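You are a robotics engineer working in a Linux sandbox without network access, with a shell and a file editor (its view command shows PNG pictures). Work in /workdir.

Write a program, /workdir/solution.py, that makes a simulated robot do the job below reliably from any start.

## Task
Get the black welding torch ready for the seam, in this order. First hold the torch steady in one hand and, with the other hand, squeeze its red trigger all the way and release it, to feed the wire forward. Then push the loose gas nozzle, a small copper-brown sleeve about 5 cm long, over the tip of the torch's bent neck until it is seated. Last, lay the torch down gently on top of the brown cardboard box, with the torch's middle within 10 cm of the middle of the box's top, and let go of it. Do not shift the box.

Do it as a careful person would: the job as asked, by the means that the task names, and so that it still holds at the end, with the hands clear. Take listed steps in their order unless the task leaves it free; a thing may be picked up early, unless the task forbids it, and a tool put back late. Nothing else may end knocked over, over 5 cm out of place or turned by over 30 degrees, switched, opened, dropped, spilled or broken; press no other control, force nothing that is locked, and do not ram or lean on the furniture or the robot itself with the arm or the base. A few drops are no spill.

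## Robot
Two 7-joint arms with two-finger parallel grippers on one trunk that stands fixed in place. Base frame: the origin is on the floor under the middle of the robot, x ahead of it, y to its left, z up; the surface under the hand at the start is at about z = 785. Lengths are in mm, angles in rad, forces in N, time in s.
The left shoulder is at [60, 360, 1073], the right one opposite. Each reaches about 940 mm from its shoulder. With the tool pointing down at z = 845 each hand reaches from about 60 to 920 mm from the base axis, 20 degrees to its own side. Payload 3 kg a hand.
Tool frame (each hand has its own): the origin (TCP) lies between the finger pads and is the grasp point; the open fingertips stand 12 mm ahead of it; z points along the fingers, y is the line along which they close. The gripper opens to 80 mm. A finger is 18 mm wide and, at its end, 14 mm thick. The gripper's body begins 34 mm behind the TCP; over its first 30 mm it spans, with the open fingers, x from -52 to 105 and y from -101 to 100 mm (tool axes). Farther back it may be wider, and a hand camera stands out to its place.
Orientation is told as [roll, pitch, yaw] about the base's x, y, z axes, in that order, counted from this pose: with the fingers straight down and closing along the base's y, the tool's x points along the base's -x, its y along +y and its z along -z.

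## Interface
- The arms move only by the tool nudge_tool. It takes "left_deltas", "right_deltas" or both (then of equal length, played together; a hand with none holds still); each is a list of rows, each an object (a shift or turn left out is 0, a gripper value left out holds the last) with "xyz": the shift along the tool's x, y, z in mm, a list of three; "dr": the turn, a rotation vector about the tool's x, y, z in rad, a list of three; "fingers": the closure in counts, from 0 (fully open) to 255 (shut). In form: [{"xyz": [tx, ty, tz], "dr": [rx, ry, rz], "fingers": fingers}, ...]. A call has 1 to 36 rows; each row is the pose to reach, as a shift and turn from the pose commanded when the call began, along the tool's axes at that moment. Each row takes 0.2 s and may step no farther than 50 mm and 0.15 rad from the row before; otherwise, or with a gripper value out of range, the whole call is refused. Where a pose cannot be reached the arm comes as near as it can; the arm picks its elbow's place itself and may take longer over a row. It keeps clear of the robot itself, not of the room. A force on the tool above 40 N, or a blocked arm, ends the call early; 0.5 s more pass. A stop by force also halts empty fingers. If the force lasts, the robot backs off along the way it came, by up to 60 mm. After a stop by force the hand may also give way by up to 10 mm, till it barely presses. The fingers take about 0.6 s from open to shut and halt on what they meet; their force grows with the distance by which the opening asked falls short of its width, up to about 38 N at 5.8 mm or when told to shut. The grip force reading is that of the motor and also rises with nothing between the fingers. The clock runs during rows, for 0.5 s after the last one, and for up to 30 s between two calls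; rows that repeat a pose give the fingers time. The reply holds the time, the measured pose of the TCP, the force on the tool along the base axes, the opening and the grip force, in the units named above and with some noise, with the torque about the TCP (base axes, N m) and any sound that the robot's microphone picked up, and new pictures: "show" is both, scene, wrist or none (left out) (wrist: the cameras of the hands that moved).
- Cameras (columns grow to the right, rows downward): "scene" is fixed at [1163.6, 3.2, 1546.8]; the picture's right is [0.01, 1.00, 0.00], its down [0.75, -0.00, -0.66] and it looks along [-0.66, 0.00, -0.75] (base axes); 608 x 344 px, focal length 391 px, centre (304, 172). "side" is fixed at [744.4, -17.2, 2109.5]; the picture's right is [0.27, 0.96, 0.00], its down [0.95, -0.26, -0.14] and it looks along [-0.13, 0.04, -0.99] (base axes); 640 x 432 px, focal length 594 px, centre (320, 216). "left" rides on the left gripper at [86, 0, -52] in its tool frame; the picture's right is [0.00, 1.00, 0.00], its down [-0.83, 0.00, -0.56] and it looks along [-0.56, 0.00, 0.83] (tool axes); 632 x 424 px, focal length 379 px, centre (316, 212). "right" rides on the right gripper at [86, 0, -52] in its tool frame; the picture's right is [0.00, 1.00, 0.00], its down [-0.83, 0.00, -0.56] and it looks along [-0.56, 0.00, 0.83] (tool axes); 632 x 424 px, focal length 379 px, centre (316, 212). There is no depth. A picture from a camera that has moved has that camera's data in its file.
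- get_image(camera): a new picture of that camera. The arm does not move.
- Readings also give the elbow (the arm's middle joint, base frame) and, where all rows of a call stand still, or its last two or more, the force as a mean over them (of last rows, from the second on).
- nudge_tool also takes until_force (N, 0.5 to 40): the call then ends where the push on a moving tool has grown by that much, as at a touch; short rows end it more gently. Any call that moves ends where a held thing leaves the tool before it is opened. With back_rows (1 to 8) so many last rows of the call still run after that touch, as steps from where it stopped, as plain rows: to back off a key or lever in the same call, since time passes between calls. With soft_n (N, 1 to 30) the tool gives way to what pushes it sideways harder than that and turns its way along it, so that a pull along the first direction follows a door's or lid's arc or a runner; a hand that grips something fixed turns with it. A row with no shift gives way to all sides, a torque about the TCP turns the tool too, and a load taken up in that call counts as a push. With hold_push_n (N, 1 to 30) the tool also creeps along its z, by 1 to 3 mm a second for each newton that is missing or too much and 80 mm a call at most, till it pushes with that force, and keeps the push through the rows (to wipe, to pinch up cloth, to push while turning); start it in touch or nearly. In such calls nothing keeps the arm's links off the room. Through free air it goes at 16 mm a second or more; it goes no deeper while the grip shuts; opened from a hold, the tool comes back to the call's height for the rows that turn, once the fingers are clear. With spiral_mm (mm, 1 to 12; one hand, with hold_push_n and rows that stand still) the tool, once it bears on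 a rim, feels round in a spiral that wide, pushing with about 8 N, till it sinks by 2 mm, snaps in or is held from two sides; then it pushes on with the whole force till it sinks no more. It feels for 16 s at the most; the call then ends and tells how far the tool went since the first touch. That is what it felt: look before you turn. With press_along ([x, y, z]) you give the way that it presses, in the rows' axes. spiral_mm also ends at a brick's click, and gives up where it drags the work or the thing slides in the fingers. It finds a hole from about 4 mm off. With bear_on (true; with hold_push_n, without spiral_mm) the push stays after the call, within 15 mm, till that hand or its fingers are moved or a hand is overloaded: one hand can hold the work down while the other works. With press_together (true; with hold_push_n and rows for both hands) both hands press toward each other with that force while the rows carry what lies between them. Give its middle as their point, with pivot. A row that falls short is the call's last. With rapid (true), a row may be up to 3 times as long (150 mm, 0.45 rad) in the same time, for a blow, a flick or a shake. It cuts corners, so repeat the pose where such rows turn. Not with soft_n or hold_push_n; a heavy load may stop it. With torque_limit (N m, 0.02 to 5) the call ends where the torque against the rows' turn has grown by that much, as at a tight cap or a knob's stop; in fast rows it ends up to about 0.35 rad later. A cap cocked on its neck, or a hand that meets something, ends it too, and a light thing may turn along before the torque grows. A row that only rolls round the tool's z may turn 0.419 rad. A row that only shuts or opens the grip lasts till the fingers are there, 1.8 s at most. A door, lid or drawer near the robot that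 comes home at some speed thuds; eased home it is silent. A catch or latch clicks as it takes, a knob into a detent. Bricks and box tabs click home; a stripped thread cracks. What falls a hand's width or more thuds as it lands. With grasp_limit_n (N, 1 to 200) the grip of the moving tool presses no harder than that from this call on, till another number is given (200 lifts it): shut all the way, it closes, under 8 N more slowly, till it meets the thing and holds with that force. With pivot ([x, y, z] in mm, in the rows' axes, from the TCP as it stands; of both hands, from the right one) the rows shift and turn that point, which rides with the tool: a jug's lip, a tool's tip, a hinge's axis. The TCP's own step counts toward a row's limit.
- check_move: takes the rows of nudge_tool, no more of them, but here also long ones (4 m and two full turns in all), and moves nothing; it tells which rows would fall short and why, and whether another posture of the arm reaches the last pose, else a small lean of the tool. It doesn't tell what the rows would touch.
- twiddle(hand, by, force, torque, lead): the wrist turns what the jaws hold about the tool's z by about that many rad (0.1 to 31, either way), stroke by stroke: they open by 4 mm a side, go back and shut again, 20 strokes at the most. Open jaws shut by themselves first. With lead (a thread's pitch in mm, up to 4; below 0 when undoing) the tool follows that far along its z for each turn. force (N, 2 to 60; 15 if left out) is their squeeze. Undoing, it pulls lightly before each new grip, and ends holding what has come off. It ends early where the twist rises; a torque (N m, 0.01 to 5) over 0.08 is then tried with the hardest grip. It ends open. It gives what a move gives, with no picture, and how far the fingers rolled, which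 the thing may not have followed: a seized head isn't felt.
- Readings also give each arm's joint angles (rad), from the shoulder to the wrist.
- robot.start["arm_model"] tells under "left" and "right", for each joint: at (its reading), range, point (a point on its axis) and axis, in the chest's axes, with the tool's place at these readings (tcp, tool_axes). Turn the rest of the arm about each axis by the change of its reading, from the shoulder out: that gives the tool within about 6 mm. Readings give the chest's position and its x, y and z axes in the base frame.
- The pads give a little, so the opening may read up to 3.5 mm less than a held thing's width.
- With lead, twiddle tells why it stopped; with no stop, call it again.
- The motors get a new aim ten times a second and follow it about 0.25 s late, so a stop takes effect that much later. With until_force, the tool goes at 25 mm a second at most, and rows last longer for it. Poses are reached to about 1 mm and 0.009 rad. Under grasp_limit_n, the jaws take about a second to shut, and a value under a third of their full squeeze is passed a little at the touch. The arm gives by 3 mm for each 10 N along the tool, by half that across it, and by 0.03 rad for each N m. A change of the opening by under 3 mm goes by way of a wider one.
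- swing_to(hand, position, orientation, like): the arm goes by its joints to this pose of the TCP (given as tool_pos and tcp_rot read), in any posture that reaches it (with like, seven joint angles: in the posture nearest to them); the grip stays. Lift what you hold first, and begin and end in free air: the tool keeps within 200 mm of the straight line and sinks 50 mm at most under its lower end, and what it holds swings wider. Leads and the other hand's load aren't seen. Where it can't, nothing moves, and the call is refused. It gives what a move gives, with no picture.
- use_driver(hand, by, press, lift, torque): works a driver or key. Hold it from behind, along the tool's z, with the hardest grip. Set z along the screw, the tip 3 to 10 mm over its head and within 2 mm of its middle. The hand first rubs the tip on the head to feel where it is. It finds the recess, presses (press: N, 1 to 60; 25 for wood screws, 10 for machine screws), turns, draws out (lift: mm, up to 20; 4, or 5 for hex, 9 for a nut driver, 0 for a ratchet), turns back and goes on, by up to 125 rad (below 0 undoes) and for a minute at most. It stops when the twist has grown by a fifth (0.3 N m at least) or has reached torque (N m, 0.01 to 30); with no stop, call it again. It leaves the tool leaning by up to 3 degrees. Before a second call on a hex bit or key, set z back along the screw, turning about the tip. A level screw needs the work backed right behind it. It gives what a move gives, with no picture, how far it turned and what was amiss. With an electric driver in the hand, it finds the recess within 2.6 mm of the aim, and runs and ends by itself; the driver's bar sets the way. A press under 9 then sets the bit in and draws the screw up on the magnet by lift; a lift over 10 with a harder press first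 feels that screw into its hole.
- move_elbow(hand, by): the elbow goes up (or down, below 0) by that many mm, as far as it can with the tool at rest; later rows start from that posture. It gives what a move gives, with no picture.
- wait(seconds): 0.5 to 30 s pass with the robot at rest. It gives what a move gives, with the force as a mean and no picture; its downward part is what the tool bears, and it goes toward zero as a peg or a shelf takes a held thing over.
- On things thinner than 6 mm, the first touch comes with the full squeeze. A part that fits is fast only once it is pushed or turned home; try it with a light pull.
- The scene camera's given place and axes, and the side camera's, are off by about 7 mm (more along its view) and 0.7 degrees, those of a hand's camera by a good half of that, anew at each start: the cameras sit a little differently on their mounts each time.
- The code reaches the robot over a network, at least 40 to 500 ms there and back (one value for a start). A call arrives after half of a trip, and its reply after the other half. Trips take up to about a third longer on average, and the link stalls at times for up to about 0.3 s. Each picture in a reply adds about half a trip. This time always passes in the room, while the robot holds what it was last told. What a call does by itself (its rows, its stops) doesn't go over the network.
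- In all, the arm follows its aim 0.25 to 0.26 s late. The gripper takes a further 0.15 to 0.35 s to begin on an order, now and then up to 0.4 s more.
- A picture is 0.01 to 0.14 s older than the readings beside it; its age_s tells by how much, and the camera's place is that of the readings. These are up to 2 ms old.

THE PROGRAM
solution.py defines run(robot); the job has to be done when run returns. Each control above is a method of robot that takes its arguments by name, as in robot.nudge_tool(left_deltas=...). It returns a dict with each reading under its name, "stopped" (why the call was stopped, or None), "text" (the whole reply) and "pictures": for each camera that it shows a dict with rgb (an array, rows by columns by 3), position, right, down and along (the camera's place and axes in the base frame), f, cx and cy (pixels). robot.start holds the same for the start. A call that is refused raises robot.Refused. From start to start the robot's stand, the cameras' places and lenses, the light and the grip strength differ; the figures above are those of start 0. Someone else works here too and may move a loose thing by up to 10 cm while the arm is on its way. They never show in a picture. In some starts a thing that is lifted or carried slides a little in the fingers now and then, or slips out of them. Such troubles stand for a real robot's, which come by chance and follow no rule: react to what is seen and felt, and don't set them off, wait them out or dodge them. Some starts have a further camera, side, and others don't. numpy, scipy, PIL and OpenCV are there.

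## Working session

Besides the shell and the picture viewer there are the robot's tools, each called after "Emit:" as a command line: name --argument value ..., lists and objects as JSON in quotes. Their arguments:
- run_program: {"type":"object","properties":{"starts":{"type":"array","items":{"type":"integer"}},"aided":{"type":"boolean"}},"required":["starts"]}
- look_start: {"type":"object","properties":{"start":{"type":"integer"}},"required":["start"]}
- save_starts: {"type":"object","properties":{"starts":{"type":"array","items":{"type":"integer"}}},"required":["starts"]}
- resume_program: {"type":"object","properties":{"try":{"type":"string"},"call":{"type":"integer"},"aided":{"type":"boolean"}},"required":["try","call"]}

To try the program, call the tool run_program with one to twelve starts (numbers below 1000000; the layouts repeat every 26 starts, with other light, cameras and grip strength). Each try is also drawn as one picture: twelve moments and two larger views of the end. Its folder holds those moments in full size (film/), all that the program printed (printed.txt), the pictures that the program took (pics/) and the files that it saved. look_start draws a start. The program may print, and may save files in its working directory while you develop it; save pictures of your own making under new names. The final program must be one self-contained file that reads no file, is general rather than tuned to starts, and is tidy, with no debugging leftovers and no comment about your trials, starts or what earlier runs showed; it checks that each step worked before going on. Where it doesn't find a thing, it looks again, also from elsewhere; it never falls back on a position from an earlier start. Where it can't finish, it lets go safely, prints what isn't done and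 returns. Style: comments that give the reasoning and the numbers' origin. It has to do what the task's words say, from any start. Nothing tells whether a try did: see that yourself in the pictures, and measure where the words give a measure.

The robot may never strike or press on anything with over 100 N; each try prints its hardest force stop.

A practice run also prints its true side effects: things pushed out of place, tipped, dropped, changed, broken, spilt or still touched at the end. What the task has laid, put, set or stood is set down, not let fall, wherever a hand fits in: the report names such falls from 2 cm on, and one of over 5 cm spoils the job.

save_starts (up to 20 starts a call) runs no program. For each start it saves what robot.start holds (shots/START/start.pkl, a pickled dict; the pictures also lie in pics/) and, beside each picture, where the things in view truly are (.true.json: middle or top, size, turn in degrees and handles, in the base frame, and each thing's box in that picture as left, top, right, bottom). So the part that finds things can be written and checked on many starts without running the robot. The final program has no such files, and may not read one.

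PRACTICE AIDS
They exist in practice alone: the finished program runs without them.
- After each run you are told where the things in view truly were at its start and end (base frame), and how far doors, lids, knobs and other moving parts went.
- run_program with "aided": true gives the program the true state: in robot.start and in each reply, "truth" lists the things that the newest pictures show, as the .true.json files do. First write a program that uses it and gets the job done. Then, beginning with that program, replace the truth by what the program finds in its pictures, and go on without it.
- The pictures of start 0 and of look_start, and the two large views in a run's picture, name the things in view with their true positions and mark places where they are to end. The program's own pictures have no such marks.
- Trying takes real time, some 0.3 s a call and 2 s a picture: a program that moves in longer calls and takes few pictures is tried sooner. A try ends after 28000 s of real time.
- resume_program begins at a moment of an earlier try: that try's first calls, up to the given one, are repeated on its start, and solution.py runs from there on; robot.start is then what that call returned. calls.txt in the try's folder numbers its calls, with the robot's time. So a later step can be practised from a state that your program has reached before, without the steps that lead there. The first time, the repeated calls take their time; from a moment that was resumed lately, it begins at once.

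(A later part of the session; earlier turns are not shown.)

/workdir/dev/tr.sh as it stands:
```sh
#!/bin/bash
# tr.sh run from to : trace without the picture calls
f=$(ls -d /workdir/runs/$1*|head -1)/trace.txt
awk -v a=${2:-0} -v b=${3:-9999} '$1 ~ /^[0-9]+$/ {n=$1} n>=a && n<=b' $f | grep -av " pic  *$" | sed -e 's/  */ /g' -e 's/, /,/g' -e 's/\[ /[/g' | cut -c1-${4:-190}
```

View /workdir/start0/pics/000_scene.png

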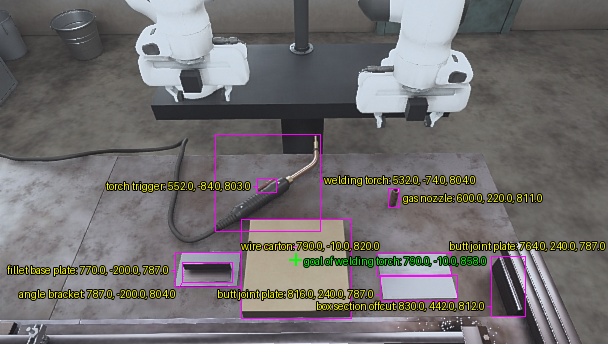

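View /workdir/start0/pics/000_side.png

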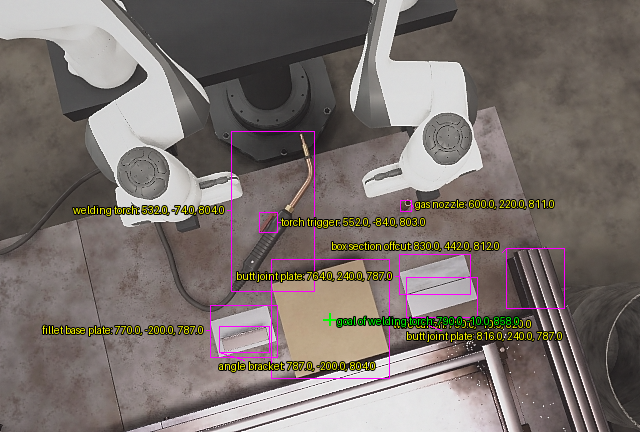

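```bash
cd /workdir; dev/tr.sh 022_start202 0 400 200 | head -260
```

```text
 1 2.4 r park<survey n8 [537.8 -399.5 1049.2] [0 0 0] F [0.7,-0.8,-0.1] T [-0.01,-0.02,-0.01] w 80.0 0.0 
 2 4.6 l park<survey n6 [539.5 401.2 1050.8] [0 0 0] F [-0.2,0.1,-0.2] T [0.02,0.01,0.03] w 80.1 0.0 
 3 7.3 l survey n8 [626.7 189.5 1096. ] [0 32 0] F [-0.8,0.0,0.5] T [-0.02,0.01,0.0] w 80.1 0.0 
 5 13.0 l survey n15 [595.3 205.4 947.5] [11 -12 -74] F [0.4,-0.1,-0.1] T [0.0,0.02,0.02] w 80.1 0.1 
 7 20.4 l survey n24 [567.9 172.9 948.1] [-11 -11 74] F [0.2,-0.4,-0.3] T [-0.01,-0.01,-0.03] w 80.1 0.2 
 9 27.4 l survey n22 [512.9 -17.9 1064.3] [26 40 -36] F [0.7,-0.8,-1.0] T [0.0,-0.02,-0.01] w 80.1 0.2 
 # mount [0.87 -2.62 1.69 -7.77 4.89 -9.53] 784.58 1213
 # nozzle [600.14 220.01 837.33] 0.86
 11 34.2 l survey n13 [540. 400.1 1049.7] [0 0 0] F [-0.5,0.2,0.0] T [-0.02,-0.02,0.0] w 80.1 0.1 
 12 37.2 r survey n10 [588.5 -111.7 1096. ] [0 32 0] F [0.9,0.2,-0.1] T [0.01,0.0,-0.02] w 80.0 0.0 
 14 42.8 r survey n15 [554.7 -124.1 949.4] [-12 -12 74] F [-0.2,-1.2,-0.2] T [0.01,0.06,-0.02] w 80.0 0.1 
 16 50.4 r survey n24 [528.7 -94.6 947.8] [11 -11 -74] F [-0.7,-0.4,0.0] T [-0.02,0.0,0.0] w 80.0 0.0 
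 18 55.9 r survey n14 [543.7 -136.3 1063. ] [0 -6 9] F [-0.2,-0.6,0.8] T [-0.02,-0.03,-0.01] w 80.0 0.1 
 # mount [-1.57 -1.86 1.49 -0.6 -4.74 0.38] 785.18 586
 # carton [790.26 -10.04 853.95] 0.48
 # torch [562.04 -58.41 804.4 ] [3.6 0.5 130.5] 0.57 edge 447.99
 20 64.5 r two_views<seek n7 [684.8 -102.4 1086. ] [0 2 42] F [0.8,-0.5,-0.2] T [0.01,-0.01,0.05] w 80.0 0.0 
 22 69.2 r two_views<seek n11 [576.7 50.9 1029.8] [0 -15 -16] F [-0.4,-0.1,-0.6] T [-0.02,0.0,0.0] w 80.0 0.1 
 # seek carton [790.67 -9.98 853.76] [-0.1 0.2 0. ] 0.59
 24 74.8 r two_views<seek n12 [540.5 -78.1 1024.2] [0 17 44] F [0.5,-0.2,-0.8] T [-0.02,0.0,-0.01] w 80.0 0.1 
 26 79.6 r two_views<seek n11 [464.4 -37.7 1007.1] [0 0 -13] F [-0.4,1.0,0.6] T [0.04,-0.05,0.03] w 80.0 0.0 
 # seek torch [560.58 -56.86 804.19] [2.2 0.5 130.3] 0.64
 # work pose [587.99 -107.18 803.58] [0. 0. 80.]
 # grasp [603.28 -107.18 806.79] [-12. 0.5 130.3] 7.1
 28 88.2 r take_torch<lay_out n23 [588. -119.9 902.9] [-12 0 130] F [0.7,-0.3,0.7] T [0.04,-0.02,-0.01] w 80.0 0.1 
 # check [-1.48 -0.11 -0.23] [2.1 0.2 0.2] 0.56
 30 94.4 r take<take_torch n8 [597.6 -110.3 830.2] [-12 1 131] F [0.1,0.4,0.1] T [0.01,-0.02,0.0] w 47.8 0.1 
 31 95.8 r take<take_torch n2 [599.3 -109.4 827.8] [-12 1 130] F [-0.4,-0.2,0.2] T [0.04,0.01,-0.03] w 47.8 0.0 
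 32 97.2 r take<take_torch n2 [600.5 -109.9 829. ] [-12 0 130] F [0.5,0.6,-0.3] T [0.03,0.0,0.02] w 47.8 0.0 
 33 99.5 r take<take_torch n7 [603.3 -106.4 805.7] [-12 1 131] F [-0.1,0.0,0.5] T [0.0,-0.03,0.02] w 47.8 0.0 
 34 101.3 r grip<take n2 [603.2 -106.3 805.7] [-12 0 131] F [-0.5,0.6,0.5] T [0.08,0.12,-0.08] w 35.6 24.9 
 35 103.8 r lay_torch<lay_out n7 [603.8 -107.5 848.7] [-12 1 130] F [-0.2,-0.6,-5.5] T [-0.01,-0.12,-0.1] w 35.6 24.9 
 36 107.7 r lay_torch<lay_out n13 [588.2 -106.9 850.2] [-14 0 81] F [-1.2,-1.2,-5.4] T [-0.09,-0.13,0.2] w 35.1 23.6 
 37 110.8 l measure_held_torch<lay_torch n10 [478.2 146.2 1008.1] [0 -23 -48] F [-1.1,0.5,0.2] T [-0.04,0.01,-0.03] w 80.1 0.1 
 # truth w [-0.09,0.13,0.99] pivot [584.0,-34.0,836.0] now -0.0
 39 115.0 l measure_held_torch<lay_torch n8 [583.7 188.9 1010.9] [0 -23 -89] F [0.1,-0.9,-0.2] T [-0.01,0.01,0.0] w 80.1 0.1 
 # truth w [-0.1,0.13,0.99] pivot [584.0,-34.0,836.0] now -0.0
 # held [0.8 -1.41 -0.41] [-5.6 6.9 -1.6] 0.7
 41 121.6 l lay_torch<lay_out n16 [541.1 400.2 1050.4] [0 0 0] F [0.4,0.7,0.0] T [-0.01,-0.01,-0.01] w 80.1 0.0 
 42 124.1 r touch_down<lay_torch n6 [586.3 -107.4 818.3] [-9 -7 81] F [0.3,-0.2,-2.7] T [0.03,0.0,0.18] w 34.8 23.6 
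 43 126.4 r touch_down<lay_torch n13 [587.2 -107. 812.3] [-8 -7 81] F [-1.5,-0.3,-2.4] T [-0.1,0.0,0.2] w 34.8 22.6 stopped in row 6 (right hand): the force on the tool changed by as much as was asked
 # touch 7.29
 44 128.1 r grip<release n2 [588. -107. 811.1] [-9 -7 81] F [-0.3,0.2,-0.7] T [-0.04,0.03,-0.03] w 50.9 0.0 
 45 130.4 r release<lay_torch n6 [582. -109.3 840. ] [-9 -7 81] F [0.7,-0.2,-0.4] T [-0.01,-0.02,0.0] w 50.9 0.0 
 46 132.4 r release<lay_torch n5 [581.4 -111. 920.7] [-9 -7 81] F [-0.6,0.1,0.2] T [-0.02,0.0,-0.01] w 50.9 0.0 
 47 135.2 r two_views<seek n9 [579.5 -61.8 1025.2] [0 17 44] F [0.3,0.2,0.2] T [-0.04,-0.05,0.01] w 80.0 0.1 
 49 140.0 r two_views<seek n11 [502.4 -18.1 1005.4] [0 0 -14] F [-0.9,-0.6,0.1] T [-0.04,0.02,0.0] w 80.0 0.2 
 # seek torch [598.81 -44.58 803.22] [-1.2 2. 80.5] 0.79
 # grasp [581.08 -151.04 807.01] [0. -13. 80.5] 40.75
 51 147.1 r take_torch<feed_wire n16 [577.4 -172.9 904.9] [0 -13 81] F [0.7,-0.1,-0.2] T [-0.01,-0.01,-0.01] w 80.0 0.0 
 # check [-0.21 0.56 0. ] [-0.7 0.8 -0.4] 0.71
 53 153.3 r take<take_torch n8 [580. -155.7 828.6] [0 -13 81] F [-0.5,0.0,-0.1] T [0.0,-0.02,0.0] w 47.8 0.1 
 54 155.7 r take<take_torch n7 [581. -151.4 806.1] [0 -13 81] F [-0.4,0.0,-0.2] T [-0.02,-0.01,-0.01] w 47.8 0.0 
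 55 158.0 r grip<take n2 [580.7 -151.4 806.3] [0 -13 81] F [-1.3,-0.4,-0.3] T [-0.01,-0.01,0.0] w 36.4 24.9 
 56 160.8 r feed_wire n9 [581.7 -151.9 861.3] [1 -15 80] F [0.9,-1.2,-5.8] T [-0.28,-0.27,0.24] w 36.4 25.3 
 57 163.8 l measure_held_torch<feed_wire n10 [477.3 142.4 1019.8] [0 -23 -49] F [-0.4,0.3,0.6] T [0.0,-0.03,0.03] w 80.1 0.0 
 # truth w [0.01,0.2,0.98] pivot [578.0,-36.0,838.0] now -0.0
 59 168.3 l measure_held_torch<feed_wire n8 [585.8 188. 1022.4] [0 -23 -89] F [-0.3,0.6,0.8] T [0.01,0.03,-0.01] w 80.1 0.1 
 # truth w [0.01,0.2,0.98] pivot [578.0,-36.0,838.0] now -0.0
 # held [2.9 0.35 0.45] [1.2 11.9 1.5] 0.76
 61 174.0 l feed_wire n12 [595.6 -23.7 909.5] [-1 -27 -98] F [-0.6,0.8,-0.1] T [-0.02,0.02,-0.01] w 80.1 0.1 
 62 179.9 l feed_wire n16 [587.5 -72.1 849. ] [-1 -27 -98] F [0.0,-0.2,-0.1] T [0.01,0.01,0.0] w 80.1 0.0 
 63 182.4 l feed_wire n1 [587.9 -72.5 848.5] [-1 -27 -98] F [1.0,-0.2,0.4] T [-0.03,-0.04,0.02] w 43.4 25.0 ['heard: click']
 # squeeze -32 43.4 True
 64 184.2 l grip<feed_wire n2 [587.7 -72.5 849.2] [-1 -27 -98] F [-0.4,0.4,0.6] T [0.0,-0.02,-0.01] w 80.3 0.1 
 65 186.4 l feed_wire n6 [595. -23. 907.2] [-1 -27 -98] F [-0.9,0.7,-0.3] T [0.01,0.02,-0.01] w 80.3 0.0 
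 66 187.8 r lay_torch<feed_wire n2 [581.5 -151.6 860.9] [1 -15 80] F [0.8,-0.9,-6.0] T [-0.26,-0.23,0.28] w 36.8 24.8 
 67 189.7 r lay_torch<feed_wire n5 [580.2 -155.1 860.3] [0 -27 80] F [-0.1,-0.4,-5.6] T [-0.42,-0.15,0.24] w 36.8 25.6 
 68 192.7 l measure_held_torch<lay_torch n10 [476.1 144.5 1019.5] [0 -23 -49] F [0.5,-0.5,0.4] T [0.0,0.0,0.02] w 80.3 0.0 
 # truth w [-0.04,0.0,1.0] pivot [579.0,-37.0,861.0] now -0.0
 70 197.0 l measure_held_torch<lay_torch n8 [585. 185.7 1023.2] [0 -23 -88] F [-0.2,0.4,-0.6] T [0.01,-0.01,0.03] w 80.3 0.1 
 # truth w [-0.04,-0.01,1.0] pivot [579.0,-37.0,861.0] now -0.0
 # held [-1.78 0.92 -0.08] [0.7 0.3 -0.6] 0.71
 72 203.5 l lay_torch<feed_wire n16 [540. 400.5 1051.4] [0 0 0] F [0.4,-0.7,0.8] T [-0.03,-0.02,-0.01] w 80.3 0.0 
 73 206.5 r touch_down<lay_torch n7 [580.7 -151.8 817.6] [0 -18 80] F [-0.2,-1.7,-1.0] T [0.16,-0.06,0.29] w 36.8 25.1 
 74 207.8 r touch_down<lay_torch n2 [581.6 -152.4 815.8] [-1 -17 80] F [-0.5,0.7,-1.4] T [0.14,0.05,0.31] w 36.8 24.6 
 75 210.4 r touch_down<lay_torch n12 [582.4 -152.5 808. ] [-1 -17 80] F [0.5,-0.7,-1.1] T [0.19,0.01,0.18] w 36.8 24.6 stopped in row 7 (right hand): the force on the tool changed by as much as was as
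 # touch 3.78
 76 212.2 r grip<release n2 [582.4 -152.1 807.1] [-1 -15 80] F [-0.8,0.6,-0.5] T [0.01,0.01,0.02] w 52.7 0.2 
 77 214.2 r release<lay_torch n5 [580.7 -159.5 836.1] [-1 -15 80] F [0.0,0.5,0.9] T [-0.02,0.01,0.03] w 52.7 0.1 
 78 216.2 r release<lay_torch n5 [581.8 -159.2 916.2] [-1 -15 80] F [-0.7,0.6,-0.5] T [-0.01,-0.02,-0.04] w 52.7 0.0 
 79 219.0 r two_views<seek n9 [683.2 -104.7 1084.6] [0 2 42] F [-0.2,0.1,-0.7] T [-0.02,0.04,0.03] w 79.7 0.1 
 81 223.7 r two_views<seek n11 [576.9 52.7 1031.7] [1 -15 -16] F [-0.4,0.6,0.9] T [0.01,0.04,0.02] w 79.7 0.0 
 # seek carton [790.68 -9.97 853.55] [-0.1 0.2 0. ] 0.58
 83 229.2 r two_views<seek n12 [578.6 -65.1 1025.3] [0 18 43] F [0.5,0.7,0.1] T [0.01,0.0,0.01] w 79.7 0.1 
 85 234.0 r two_views<seek n11 [501.8 -23.1 1004.8] [0 0 -13] F [0.6,-0.2,0.7] T [-0.03,-0.01,-0.02] w 79.7 0.0 
 # seek torch [599.53 -45.64 802.94] [-0.8 2. 81.6] 0.78
 87 240.6 r fit_nozzle n12 [539.6 -400.8 1050.2] [0 0 0] F [0.7,0.2,-0.7] T [0.0,0.0,-0.02] w 79.7 0.2 
 88 243.2 l two_views<seek n8 [592.2 225.4 957.5] [0 17 -36] F [-0.4,-1.0,0.2] T [0.01,-0.01,-0.01] w 80.3 0.2 
 90 248.0 l two_views<seek n11 [545.3 198.5 949.2] [0 0 21] F [0.2,1.0,-0.1] T [-0.01,0.02,0.01] w 80.3 0.0 
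 # seek nozzle [600.05 220.13 837.75] [-180. -0. 180.] 0.97
 # nozzle rooms [35. 36. 49. 10. 49. 59. 72. 57. 46.]
 92 252.2 l take_nozzle<fit_nozzle n7 [599.9 219.3 949.8] [0 -30 30] F [0.1,-0.6,0.3] T [0.02,0.01,-0.02] w 59.8 0.1 
 93 254.7 l take_nozzle<fit_nozzle n7 [574.7 205.5 870.9] [0 -30 30] F [-0.3,0.5,0.1] T [-0.03,0.0,0.02] w 59.8 0.0 
 # joints [-0.333,0.328,0.642,2.339,-1.372,0.559,1.991]
 # nozzle check [1.38 0.98 -0.02] 0.85
 95 259.0 l take<take_nozzle n5 [590.1 214.5 838.2] [0 -30 30] F [0.0,0.0,0.4] T [0.0,-0.01,-0.01] w 39.9 0.1 
 96 260.4 l take<take_nozzle n2 [592.3 216.6 839.4] [0 -30 30] F [-0.1,-0.4,-0.3] T [-0.01,0.01,-0.03] w 39.9 0.1 
 97 261.7 l take<take_nozzle n2 [592. 215.1 839.3] [0 -30 30] F [0.0,0.4,0.4] T [0.01,-0.01,0.01] w 39.9 0.1 
 98 264.1 l take<take_nozzle n7 [601.5 221.6 819.6] [0 -30 30] F [-0.2,0.0,-0.3] T [0.01,0.01,-0.02] w 39.9 0.1 
 99 265.9 l grip<take n2 [601.5 221.7 819.5] [0 -30 30] F [-0.1,0.2,-0.8] T [0.01,-0.01,-0.02] w 17.5 24.5 
 # held nozzle [0.11 0.03 0.97] [-0. 0.1 -0. ] 0.76
101 269.8 l fit_nozzle n6 [601.1 221.5 849.5] [0 -30 30] F [-0.8,-0.2,-1.0] T [-0.03,-0.03,-0.02] w 17.5 25.0 
102 272.5 l fit_nozzle n9 [602.3 222. 850.6] [0 0 30] F [0.6,0.1,-0.1] T [0.01,-0.01,0.01] w 17.5 24.7 
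103 275.9 l fit_nozzle n12 [554.7 231.2 848.9] [0 12 70] F [-0.3,-0.4,-0.5] T [-0.01,0.0,0.0] w 17.5 25.1 
 # joints [-0.459,0.368,0.651,2.34,-0.042,0.541,1.419]
104 280.7 l fit_nozzle n19 [555.2 229.5 853.2] [0 58 131] F [0.5,-0.2,-0.6] T [0.0,-0.04,-0.03] w 17.5 24.9 
 # joints [-1.251,1.396,1.328,2.613,0.534,-0.55,1.129]
 # grasp [611.89 38.41 806.05] [-14. 2. 81.6] 5.89
105 284.8 r take_torch<fit_nozzle n15 [587.4 48. 904.8] [-14 2 82] F [0.0,0.4,0.0] T [0.02,0.01,-0.02] w 79.7 0.1 
 # check [0.49 0.11 -0.17] [0.2 0.5 -0.3] 0.63
107 291.0 r take<take_torch n8 [607.4 39.3 826.6] [-14 2 82] F [-0.6,-0.3,0.5] T [-0.02,0.04,0.03] w 30.0 0.1 
108 292.4 r take<take_torch n2 [606.9 39.6 827.9] [-14 2 82] F [-0.5,-0.6,0.0] T [0.03,-0.02,-0.01] w 30.0 0.0 
109 294.8 r take<take_torch n7 [612.3 38.7 805.8] [-14 2 82] F [0.0,0.4,0.0] T [-0.03,-0.03,0.0] w 30.0 0.0 
110 296.6 r grip<take n2 [612.4 38.6 805.7] [-14 3 82] F [-0.5,0.2,-0.4] T [-0.04,0.02,-0.04] w 13.4 25.2 
111 298.8 r measure_tip<fit_nozzle n6 [612.3 37.5 829.9] [-14 -4 81] F [-0.4,-0.8,-4.6] T [0.02,0.07,-0.03] w 13.3 24.9 
112 300.1 l measure_tip<fit_nozzle n2 [555.5 231.3 853.7] [0 58 132] F [0.7,0.2,-0.5] T [0.04,-0.02,0.05] w 17.5 25.0 
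 # truth w [0.0,-0.08,1.0] pivot [583.0,-36.0,816.0] now -0.0
114 303.5 l measure_tip<fit_nozzle n9 [530.8 209.6 855.3] [1 57 132] F [0.5,-0.4,0.4] T [0.02,0.01,0.02] w 17.5 25.4 ['left hand out of reach,approached as far as the arm can: row 4 (row 4: joint 6 at
115 304.8 l measure_tip<fit_nozzle n6 [528.6 207.8 855.1] [1 57 131] F [1.1,0.4,-0.5] T [-0.01,0.02,0.0] w 17.5 25.0 ['left hand out of reach,approached as far as the arm can: row 1 (row 1: joint 6 at
116 306.1 l measure_tip<fit_nozzle n6 [525.5 205.8 856.3] [1 57 132] F [-0.1,0.0,-0.5] T [0.0,0.0,0.0] w 17.5 25.2 ['left hand out of reach,approached as far as the arm can: row 1 (row 1: joint 6 at i
 # TROUBLE the left hand does not reach [488. 171. 854.]
117 310.5 l let_go n17 [563.8 214. 856.5] [0 14 81] F [0.1,-0.2,-0.5] T [-0.01,-0.02,-0.01] w 17.5 25.4 
118 314.9 l let_go n17 [602.2 221.5 855.7] [0 -30 30] F [0.0,0.0,0.1] T [-0.06,-0.01,-0.01] w 17.5 25.2 
119 318.1 l let_go n10 [600.6 221.1 819.6] [0 -30 30] F [0.1,-0.3,-0.4] T [0.0,0.03,0.02] w 17.5 25.0 stopped in row 10 (left hand): the force on the tool changed by as much as was asked; the commande
120 319.7 l grip<release n2 [600.6 221.2 819.5] [0 -30 30] F [-0.8,-0.2,0.4] T [-0.01,-0.04,-0.04] w 33.5 0.2 
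121 321.6 l release<let_go n5 [587.2 215.1 845.4] [0 -30 30] F [0.2,0.5,-0.9] T [0.02,-0.01,0.0] w 33.5 0.0 
122 323.6 l release<let_go n5 [588.8 214.1 925.8] [0 -30 30] F [-0.1,-0.4,0.4] T [0.01,-0.05,0.01] w 33.5 0.0 
123 326.4 l let_go n9 [537.7 401.5 1051. ] [0 0 0] F [-0.2,0.3,-0.4] T [-0.02,-0.02,0.01] w 80.1 0.0 
124 328.2 r let_go n4 [612.8 38.5 829.6] [-14 2 81] F [-1.3,0.5,-4.6] T [0.19,0.01,-0.19] w 13.3 25.0 
125 331.0 r let_go n8 [612.2 39.7 806. ] [-14 3 82] F [-0.2,-0.3,-2.1] T [0.1,-0.07,-0.02] w 13.5 25.0 stopped in row 8 (right hand): the force on the tool changed by as much as was asked; the command
126 332.7 r grip<release n2 [612.2 39.7 806.1] [-14 3 82] F [-0.5,-0.1,-0.6] T [0.0,0.0,-0.01] w 29.1 0.0 
127 334.9 r release<let_go n6 [605.2 41.9 833.7] [-14 3 82] F [-0.1,-0.6,0.5] T [0.01,0.0,-0.04] w 29.1 0.1 
128 336.9 r release<let_go n5 [605.2 42.2 915.3] [-14 3 82] F [-0.3,1.1,-0.1] T [0.02,0.0,-0.02] w 29.1 0.0 
129 340.9 r let_go n15 [539.3 -399.5 1050.5] [0 0 0] F [-0.2,0.4,-0.6] T [-0.01,-0.01,0.03] w 80.1 0.1 
130 344.1 r two_views<seek n11 [685.7 -102.1 1086. ] [0 2 41] F [0.1,-0.8,0.4] T [0.02,0.03,0.02] w 80.1 0.1 
132 348.9 r two_views<seek n11 [578.2 50.1 1030.1] [0 -16 -16] F [0.4,-0.1,0.1] T [-0.01,0.03,-0.01] w 80.1 0.2 
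 # seek carton [790.76 -10.02 853.7 ] [-0.1 0.2 0. ] 0.65
134 354.6 r two_views<seek n12 [578. -65.3 1025.1] [0 17 44] F [-0.1,0.3,-0.1] T [0.06,0.01,0.02] w 80.1 0.2 
136 359.6 r two_views<seek n11 [503.4 -22.3 1005.8] [0 0 -14] F [-0.9,0.5,0.4] T [0.03,0.0,-0.02] w 80.1 0.0 
 # seek torch [600.69 -45.38 803.15] [-0.4 2.1 82.2] 0.79
138 366.0 r fit_nozzle n12 [538.8 -400.7 1049.6] [0 0 0] F [0.6,0.8,-0.2] T [0.02,-0.01,0.0] w 80.1 0.1 
139 368.6 l two_views<seek n8 [594.1 226. 958.4] [0 17 -35] F [-0.6,-0.1,-0.3] T [0.0,0.0,-0.03] w 80.1 0.0 
141 373.4 l two_views<seek n11 [546.1 199.3 947.8] [0 0 22] F [0.5,-0.1,-0.5] T [-0.01,0.04,0.0] w 80.1 0.0 
 # seek nozzle [599.1 220.51 837.54] [180. -0. 180.] 0.98
 # nozzle rooms [35. 36. 49. 10. 49. 59. 72. 58. 47.]
143 377.7 l take_nozzle<fit_nozzle n7 [598.9 220. 950.8] [0 -30 30] F [-0.3,-0.6,0.0] T [-0.01,-0.03,-0.01] w 59.9 0.1 
144 380.1 l take_nozzle<fit_nozzle n7 [573.9 205.5 869.4] [0 -30 30] F [0.0,0.8,-0.5] T [-0.04,0.03,0.0] w 59.9 0.1 
 # joints [0.3,0.264,-0.01,2.358,-1.201,0.394,1.92]
 # nozzle check [0.58 0.38 -0.03] 0.89
146 384.4 l take<take_nozzle n5 [588.4 216.6 839.2] [0 -30 30] F [-0.2,0.5,-0.5] T [0.0,-0.01,0.01] w 39.9 0.2 
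147 385.7 l take<take_nozzle n2 [589.6 214.7 839. ] [0 -30 30] F [0.8,-0.8,0.7] T [0.0,0.02,-0.01] w 39.9 0.0 
148 387.1 l take<take_nozzle n2 [590.6 215.7 838.5] [0 -30 30] F [-0.6,-0.4,-0.4] T [-0.01,0.01,-0.01] w 39.9 0.0 
149 389.5 l take<take_nozzle n7 [600.4 220.5 819.2] [0 -30 30] F [-0.5,0.1,-0.2] T [-0.02,-0.02,-0.01] w 39.9 0.0 
150 391.3 l grip<take n2 [600.4 220.5 819.2] [0 -30 30] F [0.2,-0.2,-0.4] T [-0.02,-0.01,0.02] w 17.6 24.9 
 # held nozzle [-0.08 0.1 0.44] [-0.1 -0.1 0. ] 0.73
152 395.4 l fit_nozzle n6 [600.8 220.5 850.1] [0 -30 30] F [-0.2,0.8,-0.6] T [0.02,0.01,-0.04] w 17.6 25.3 
153 398.2 l fit_nozzle n9 [599.5 220.4 848.9] [0 0 30] F [-0.7,0.3,-0.4] T [-0.03,-0.03,-0.02] w 17.6 25.1 
154 401.6 l fit_nozzle n12 [555.2 230.2 850.2] [0 11 70] F [-0.3,0.2,-1.1] T [0.03,0.02,0.0] w 17.6 24.4 
 # joints [-0.22,0.319,0.431,2.337,0.124,0.548,1.306]
155 406.5 l fit_nozzle n19 [553.7 230.6 852.5] [0 57 132] F [0.9,0.0,-0.3] T [-0.04,0.03,-0.01] w 17.6 25.0 
 # joints [-0.836,0.489,0.96,2.421,2.227,0.431,0.079]
 # grasp [612.29 38.76 806.06] [-14. 2.1 82.2] 5.61
156 410.5 r take_torch<fit_nozzle n15 [584.7 45.4 900.7] [-14 2 82] F [0.3,0.5,-0.6] T [-0.02,0.01,-0.04] w 80.1 0.0 
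 # check [0.64 -0.24 -0.17] [0.1 0.5 -0.2] 0.63
158 416.7 r take<take_torch n8 [609. 40.5 827.6] [-14 2 82] F [-0.3,0.4,-0.4] T [0.02,0.04,0.03] w 29.8 0.1 
159 418.2 r take<take_torch n2 [607.3 41. 827.7] [-14 2 82] F [0.2,0.5,0.4] T [-0.03,-0.02,-0.01] w 29.8 0.1 
160 419.6 r take<take_torch n2 [606.8 39.6 827.5] [-14 2 82] F [-0.2,0.3,-0.4] T [0.0,-0.03,-0.02] w 29.8 0.0 
161 421.9 r take<take_torch n7 [612.8 38.4 805.5] [-14 2 82] F [0.9,0.2,-0.2] T [0.03,-0.02,-0.01] w 29.8 0.0 
162 423.7 r grip<take n2 [612.6 38.5 805.4] [-14 2 82] F [-1.5,0.4,0.1] T [-0.05,0.0,-0.02] w 13.5 24.7 
163 425.9 r measure_tip<fit_nozzle n6 [613. 37.7 830. ] [-14 -4 82] F [-0.3,-1.8,-3.9] T [0.09,0.05,0.01] w 13.5 24.9 
164 427.2 l measure_tip<fit_nozzle n2 [554.8 230.2 853.1] [0 58 132] F [0.6,-0.1,-0.6] T [0.01,0.0,-0.01] w 17.6 24.5 
 # truth w [-0.04,-0.06,1.0] pivot [584.0,-35.0,818.0] now -0.0
166 431.4 l measure_tip<fit_nozzle n8 [487.7 169.7 853.4] [0 57 132] F [0.3,-0.9,-0.1] T [-0.03,0.05,0.01] w 17.6 24.8 
 # truth w [-0.03,-0.05,1.0] pivot [584.0,-35.0,818.0] now -0.0
168 435.0 l measure_tip<fit_nozzle n5 [513.8 194.1 833.9] [0 58 132] F [-0.3,0.4,-0.4] T [0.02,-0.02,-0.01] w 17.6 25.3 
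 # truth w [-0.03,-0.05,1.0] pivot [584.0,-35.0,818.0] now -0.0
 # held nozzle [-0.11 -0.09 -0.72] [0.1 -0.1 -0. ] 0.73
 # tip [3.48 3.35 -3.32] [-1.2 0.5 -1.4] 0.83 [522.54 194.2 828.65]
170 439.6 l fit_nozzle n6 [531.5 184.6 827.5] [0 59 131] F [0.0,0.1,-0.5] T [0.0,-0.02,-0.01] w 17.6 24.9 
171 440.9 l fit_nozzle n2 [530.1 184.4 828.3] [0 59 131] F [0.4,0.3,-1.0] T [-0.04,0.02,0.02] w 17.6 24.5 
172 442.3 l fit_nozzle n2 [530.5 185.4 828.2] [0 59 131] F [0.1,-1.1,-0.7] T [0.03,0.04,0.0] w 17.6 25.2 
173 444.1 l force<fit_nozzle n4 [530.5 185.4 828.2] [0 59 131] F [0.2,0.7,-0.4] T [0.0,-0.01,0.0] w 17.6 25.3 
174 447.9 l fit_nozzle n14 [545.1 168.2 827.7] [0 59 130] F [0.8,1.1,-0.3] T [0.0,0.04,0.0] w 17.6 24.9 
175 449.7 l force<fit_nozzle n4 [545. 168.2 827.7] [0 59 130] F [-0.4,0.2,-0.9] T [0.0,0.01,-0.02] w 17.6 24.4 
 # s 80 at 81.3 push 0.2 side [-0.02 -0.02 -0.03] [613.1 37.8 829.9] chest axes: [[1.0,0.0,-0.0001],[0.0,1.0,0.0],[0.0001,0.0,1.0]]
176 452.1 l fit_nozzle n7 [550.9 161.6 827.3] [0 59 131] F [-0.4,0.6,0.1] T [0.02,0.02,-0.02] w 17.6 25.3 
177 453.9 l force<fit_nozzle n4 [550.9 161.7 827.3] [0 59 131] F [0.8,-0.1,-1.1] T [0.04,0.04,0.0] w 17.6 25.4 
 # s 72 at 72.5 push 0.0 side [-0.05 -0.04 0.08] [613.1 37.8 829.9] chest axes: [[1.0,0.0,-0.0001],[0.0,1.0,0.0],[0.0001,0.0,1.0]]
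179 457.9 l fit_nozzle n7 [555.1 156.1 827.2] [-1 59 130] F [-2.3,3.1,-0.5] T [0.02,0.01,-0.01] w 17.6 25.0 
180 459.7 l force<fit_nozzle n4 [555.1 156.1 827.2] [-1 59 130] F [-3.8,3.1,-0.2] T [0.01,-0.01,0.02] w 17.6 24.8 
 # s 64 at 68.0 push 5.1 side [0.19 0.17 -0.29] [614.3 35.8 829.8] chest axes: [[1.0,0.0,-0.0001],[0.0,1.0,0.0],[0.0001,0.0,1.0]]
181 462.1 l fit_nozzle n7 [560.6 149.5 826.8] [1 59 131] F [-3.9,7.6,0.4] T [-0.03,0.03,0.05] w 17.6 25.1 
182 463.8 l force<fit_nozzle n4 [560.5 149.5 826.8] [1 59 131] F [-3.6,7.1,0.5] T [0.0,-0.01,0.02] w 17.6 25.5 
 # s 56 at 61.3 push 7.8 side [0.98 0.84 -0.06] [615.3 34.2 829.3] chest axes: [[1.0,0.0,-0.0001],[0.0,1.0,0.0],[0.0001,0.0,1.0]]
183 466.1 l fit_nozzle n6 [564.1 146.9 826.4] [0 59 131] F [-7.8,9.9,0.0] T [-0.04,0.01,0.03] w 17.6 25.0 
184 467.8 l force<fit_nozzle n4 [564.1 146.9 826.4] [0 59 131] F [-7.7,11.2,-0.1] T [0.02,0.0,0.0] w 17.6 25.1 
 # s 50 at 60.5 push 13.4 side [0.86 0.75 -0.22] [617.6 32. 829.3] chest axes: [[1.0,0.0,-0.0001],[0.0,1.0,0.0],[0.0001,0.0,1.0]]
186 471.6 l fit_nozzle n6 [567.7 143.5 827. ] [0 59 131] F [-11.7,15.4,0.0] T [0.01,0.03,0.02] w 17.6 25.0 
187 473.4 l force<fit_nozzle n4 [567.6 143.5 827. ] [0 59 131] F [-11.3,15.4,-0.5] T [0.0,0.01,0.0] w 17.6 25.4 
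 # s 46 at 59.5 push 19.0 side [0.88 0.77 -0.24] [619.8 29.1 829.1] chest axes: [[1.0,0.0,-0.0001],[0.0,1.0,0.0],[0.0001,0.0,1.0]]
188 475.4 l fit_nozzle n5 [569.3 141.4 827.2] [0 59 131] F [-13.8,18.6,0.0] T [0.02,0.04,0.08] w 17.6 24.7 
189 477.2 l force<fit_nozzle n4 [569.5 141.2 826.8] [0 59 131] F [-12.9,18.5,-0.5] T [0.01,0.04,0.06] w 17.6 24.9 
 # s 43 at 58.5 push 22.8 side [1.77 1.53 -0.12] [620.9 27.6 828.6] chest axes: [[1.0,0.0,-0.0001],[0.0,1.0,0.0],[0.0001,0.0,1.0]]
191 480.8 l fit_nozzle n5 [572.7 135.7 827.8] [0 59 131] F [-9.6,15.8,-0.2] T [0.05,0.03,0.07] w 17.6 24.9 
192 482.6 l force<fit_nozzle n4 [572.7 135.7 827.8] [0 59 131] F [-9.6,14.9,-0.6] T [0.03,0.02,0.06] w 17.6 25.6 
 # s 40 at 49.4 push 18.5 side [2.38 2.06 -0.18] [618.9 29.4 829.1] chest axes: [[1.0,0.0,-0.0001],[0.0,1.0,0.0],[0.0001,0.0,1.0]]
193 484.0 l fit_nozzle n2 [573.4 134.9 827.2] [0 59 131] F [-9.4,14.7,0.9] T [-0.01,0.04,0.0] w 17.6 25.1 
194 485.8 l force<fit_nozzle n4 [573.4 134.9 827.2] [0 59 131] F [-9.8,14.5,1.3] T [-0.01,0.01,0.04] w 17.6 25.0 
 # s 38 at 48.4 push 18.0 side [1.82 1.54 0.84] [619. 29.4 828.3] chest axes: [[1.0,0.0,-0.0001],[0.0,1.0,0.0],[0.0001,0.0,1.0]]
196 488.7 l fit_nozzle n2 [574.7 133.8 826.6] [0 59 130] F [-9.6,14.8,1.2] T [0.02,0.02,0.05] w 17.6 24.6 
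197 490.5 l force<fit_nozzle n4 [574.6 134.1 826.8] [-1 59 130] F [-9.5,14.8,1.1] T [0.0,0.01,0.01] w 17.6 25.1 
 # s 36 at 46.9 push 18.0 side [1.6 1.35 1.02] [618.9 29.5 828.2] chest axes: [[1.0,0.0,-0.0001],[0.0,1.0,0.0],[0.0001,0.0,1.0]]
198 492.3 l fit_nozzle n4 [575.7 132.9 826. ] [0 59 131] F [-9.1,15.2,2.0] T [-0.01,-0.02,0.06] w 17.6 25.0 
199 494.1 l force<fit_nozzle n4 [575.8 132.9 826. ] [0 59 131] F [-10.9,15.3,1.7] T [0.01,-0.02,0.02] w 17.6 25.0 
 # s 34 at 45.5 push 18.2 side [1.53 1.28 1.27] [619.1 29.3 828. ] chest axes: [[1.0,0.0,-0.0001],[0.0,1.0,0.0],[0.0001,0.0,1.0]]
201 497.4 l fit_nozzle n4 [576.8 131.6 826.2] [0 59 131] F [-10.6,14.9,1.1] T [-0.03,-0.02,0.02] w 17.6 25.2 ['heard: snap']
202 499.2 l force<fit_nozzle n4 [576.8 131.6 826.2] [0 59 131] F [-10.3,15.6,1.0] T [0.0,-0.02,0.03] w 17.6 24.9 
 # s 32 at 43.8 push 18.3 side [1.69 1.43 1.13] [619.1 29.3 828.1] chest axes: [[1.0,0.0,-0.0001],[0.0,1.0,0.0],[0.0001,0.0,1.0]]
203 501.0 l fit_nozzle n4 [578. 130.3 826.7] [0 59 130] F [-10.1,17.1,-1.4] T [-0.03,0.07,0.04] w 17.6 24.8 
204 502.8 l force<fit_nozzle n4 [578. 130.3 826.7] [0 59 130] F [-9.6,17.0,-0.9] T [-0.01,0.06,0.05] w 17.6 25.4 
 # s 30 at 43.5 push 20.5 side [2.41 2.08 -0.26] [620. 28.2 828.8] chest axes: [[1.0,0.0,-0.0001],[0.0,1.0,0.0],[0.0001,0.0,1.0]]
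205 504.6 l fit_nozzle n4 [578.5 128.8 826.9] [0 59 131] F [-11.3,20.4,-1.2] T [0.06,0.01,0.02] w 17.6 25.4 
206 506.3 l force<fit_nozzle n4 [578.6 128.8 827. ] [0 59 131] F [-11.5,19.5,-0.5] T [0.05,0.06,0.03] w 17.6 24.9 
 # s 28 at 43.5 push 23.3 side [3.46 2.99 -0.38] [620.5 26.7 828.7] chest axes: [[1.0,0.0,-0.0001],[0.0,1.0,0.0],[0.0001,0.0,1.0]]
207 508.1 l fit_nozzle n4 [581.4 126.5 826.1] [0 59 131] F [-14.6,20.9,0.8] T [-0.05,-0.01,-0.02] w 17.7 25.0 
208 509.9 l force<fit_nozzle n4 [581.4 126.4 826.1] [0 59 131] F [-13.0,20.6,0.0] T [-0.02,-0.04,-0.01] w 17.7 24.9 
 # s 26 at 41.0 push 24.8 side [2.45 2.09 1.03] [621.6 26.3 828.1] chest axes: [[1.0,0.0,-0.0001],[0.0,1.0,0.0],[0.0001,0.0,1.0]]
210 513.9 l fit_nozzle n7 [577.7 129.2 826. ] [0 59 131] F [-9.1,15.4,0.8] T [0.04,0.04,0.07] w 17.7 24.4 
211 515.6 l force<fit_nozzle n4 [577.7 129.2 825.9] [0 59 131] F [-9.2,16.1,1.6] T [0.05,-0.03,0.06] w 17.7 25.2 
 # [-8.88 16.01 1.25]
213 519.0 l grip<fit_nozzle n2 [579.6 123.7 827.1] [0 59 130] F [-3.1,5.9,0.8] T [-0.02,0.01,-0.01] w 39.5 0.0 
215 523.3 l fit_nozzle n8 [547.7 160.4 843.4] [-1 59 130] F [0.4,-0.6,0.6] T [0.0,-0.02,0.01] w 39.5 0.0 
217 527.4 l fit_nozzle n7 [515.4 198.3 964.2] [-1 59 130] F [0.1,-0.2,-1.1] T [0.01,-0.05,0.0] w 39.5 0.1 
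218 533.0 l fit_nozzle n23 [541.2 400.6 1048.1] [0 0 0] F [0.2,0.4,0.0] T [0.0,0.02,0.02] w 79.8 0.1 
219 535.6 r fit_nozzle n8 [612.6 39.1 808.1] [-14 2 82] F [-1.2,0.3,-2.1] T [-0.05,-0.01,-0.13] w 13.4 25.8 
220 537.3 r grip<release n2 [613.1 39.1 807.3] [-14 2 82] F [0.1,0.5,-0.3] T [-0.01,0.0,0.05] w 29.6 0.1 
221 539.3 r release<fit_nozzle n5 [606.2 41.7 835.9] [-14 2 82] F [-0.5,0.7,0.2] T [0.02,0.02,-0.05] w 29.6 0.0 
222 541.2 r release<fit_nozzle n5 [605.9 41. 915.7] [-14 2 82] F [0.1,1.0,0.6] T [0.02,0.0,0.0] w 29.6 0.0 
223 544.0 r two_views<seek n9 [686.6 -101.9 1085.4] [0 2 41] F [-0.2,0.1,-0.5] T [-0.02,-0.02,-0.02] w 80.0 0.1 
225 548.8 r two_views<seek n11 [575.4 50. 1030.8] [0 -16 -16] F [-0.2,-0.8,0.3] T [0.01,-0.03,-0.03] w 80.0 0.0 
 # seek carton [790.96 -9.99 853.58] [-0.1 0.2 0.1] 0.61
227 554.2 r two_views<seek n12 [579.7 -65.7 1025.2] [0 17 44] F [-0.9,0.7,0.7] T [0.0,0.02,0.01] w 80.0 0.0 
229 559.1 r two_views<seek n11 [504. -23.2 1004.4] [0 0 -13] F [0.2,0.0,-0.4] T [0.01,0.02,-0.02] w 80.0 0.0 
 # seek torch [601.27 -45.36 803.34] [-10.2 2. 82.1] 0.75
 # grasp [592.15 -110.69 807.02] [-12. 2. 82.1] 7.52
231 566.6 r take_torch<lay_on_carton n17 [572.5 -104.2 905.2] [-12 2 82] F [-0.4,0.6,-0.7] T [0.0,0.0,0.02] w 80.0 0.0 
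 # check [-1.13 0.36 0.09] [-0.3 0.3 -0.1] 0.69
233 572.8 r take<take_torch n8 [588. -108.1 829.9] [-12 2 82] F [0.6,1.1,-0.1] T [0.0,-0.03,-0.02] w 48.1 0.1 
234 574.2 r take<take_torch n2 [588. -109.8 827.2] [-12 2 82] F [-0.3,0.6,-0.3] T [-0.02,-0.01,-0.01] w 48.1 0.0 
235 575.6 r take<take_torch n2 [587. -109.4 828.4] [-12 2 82] F [0.7,-0.3,0.0] T [0.02,0.01,-0.01] w 48.1 0.0 
236 578.0 r take<take_torch n7 [592. -111.9 807.4] [-12 2 82] F [0.5,0.2,-0.3] T [0.01,0.01,-0.02] w 48.1 0.1 
237 580.1 r grip<take n2 [592.3 -112.1 806.2] [-12 2 82] F [-0.5,-0.7,-0.5] T [0.03,-0.01,0.0] w 35.5 24.9 
238 583.9 r lay_torch<lay_on_carton n14 [591.8 -111.9 918.9] [-13 2 82] F [-0.4,-0.6,-7.0] T [-0.08,-0.24,0.21] w 34.5 22.9 
239 587.0 r lay_torch<lay_on_carton n12 [746.5 -50.4 917.8] [-3 0 64] F [0.6,-0.6,-7.2] T [-0.08,-0.23,0.29] w 34.5 22.7 ['right hand out of reach,approached as far as the arm can: row 10 (row 10: joi
240 588.2 r lay_torch<lay_on_carton n4 [746.8 -50.1 917.8] [-3 0 64] F [0.2,-0.7,-7.0] T [-0.13,-0.21,0.37] w 34.5 22.9 ['right hand out of reach,approached as far as the arm can: row 1 (row 1: joint 
241 589.5 r lay_torch<lay_on_carton n4 [746.8 -50.4 917.6] [-3 0 64] F [-0.7,-1.8,-6.4] T [-0.16,-0.18,0.37] w 34.5 22.6 ['right hand out of reach,approached as far as the arm can: row 1 (row 1: joint
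 # TROUBLE the right hand does not reach [775. -38. 918.]
242 590.8 l let_go n2 [540. 400. 1049.7] [0 0 0] F [0.2,-1.0,-0.1] T [0.0,-0.02,-0.01] w 79.8 0.0 
243 594.6 r let_go n14 [592.3 -112.9 916.7] [-12 2 82] F [1.1,-0.2,-7.4] T [-0.11,-0.26,0.21] w 34.5 22.6 
```

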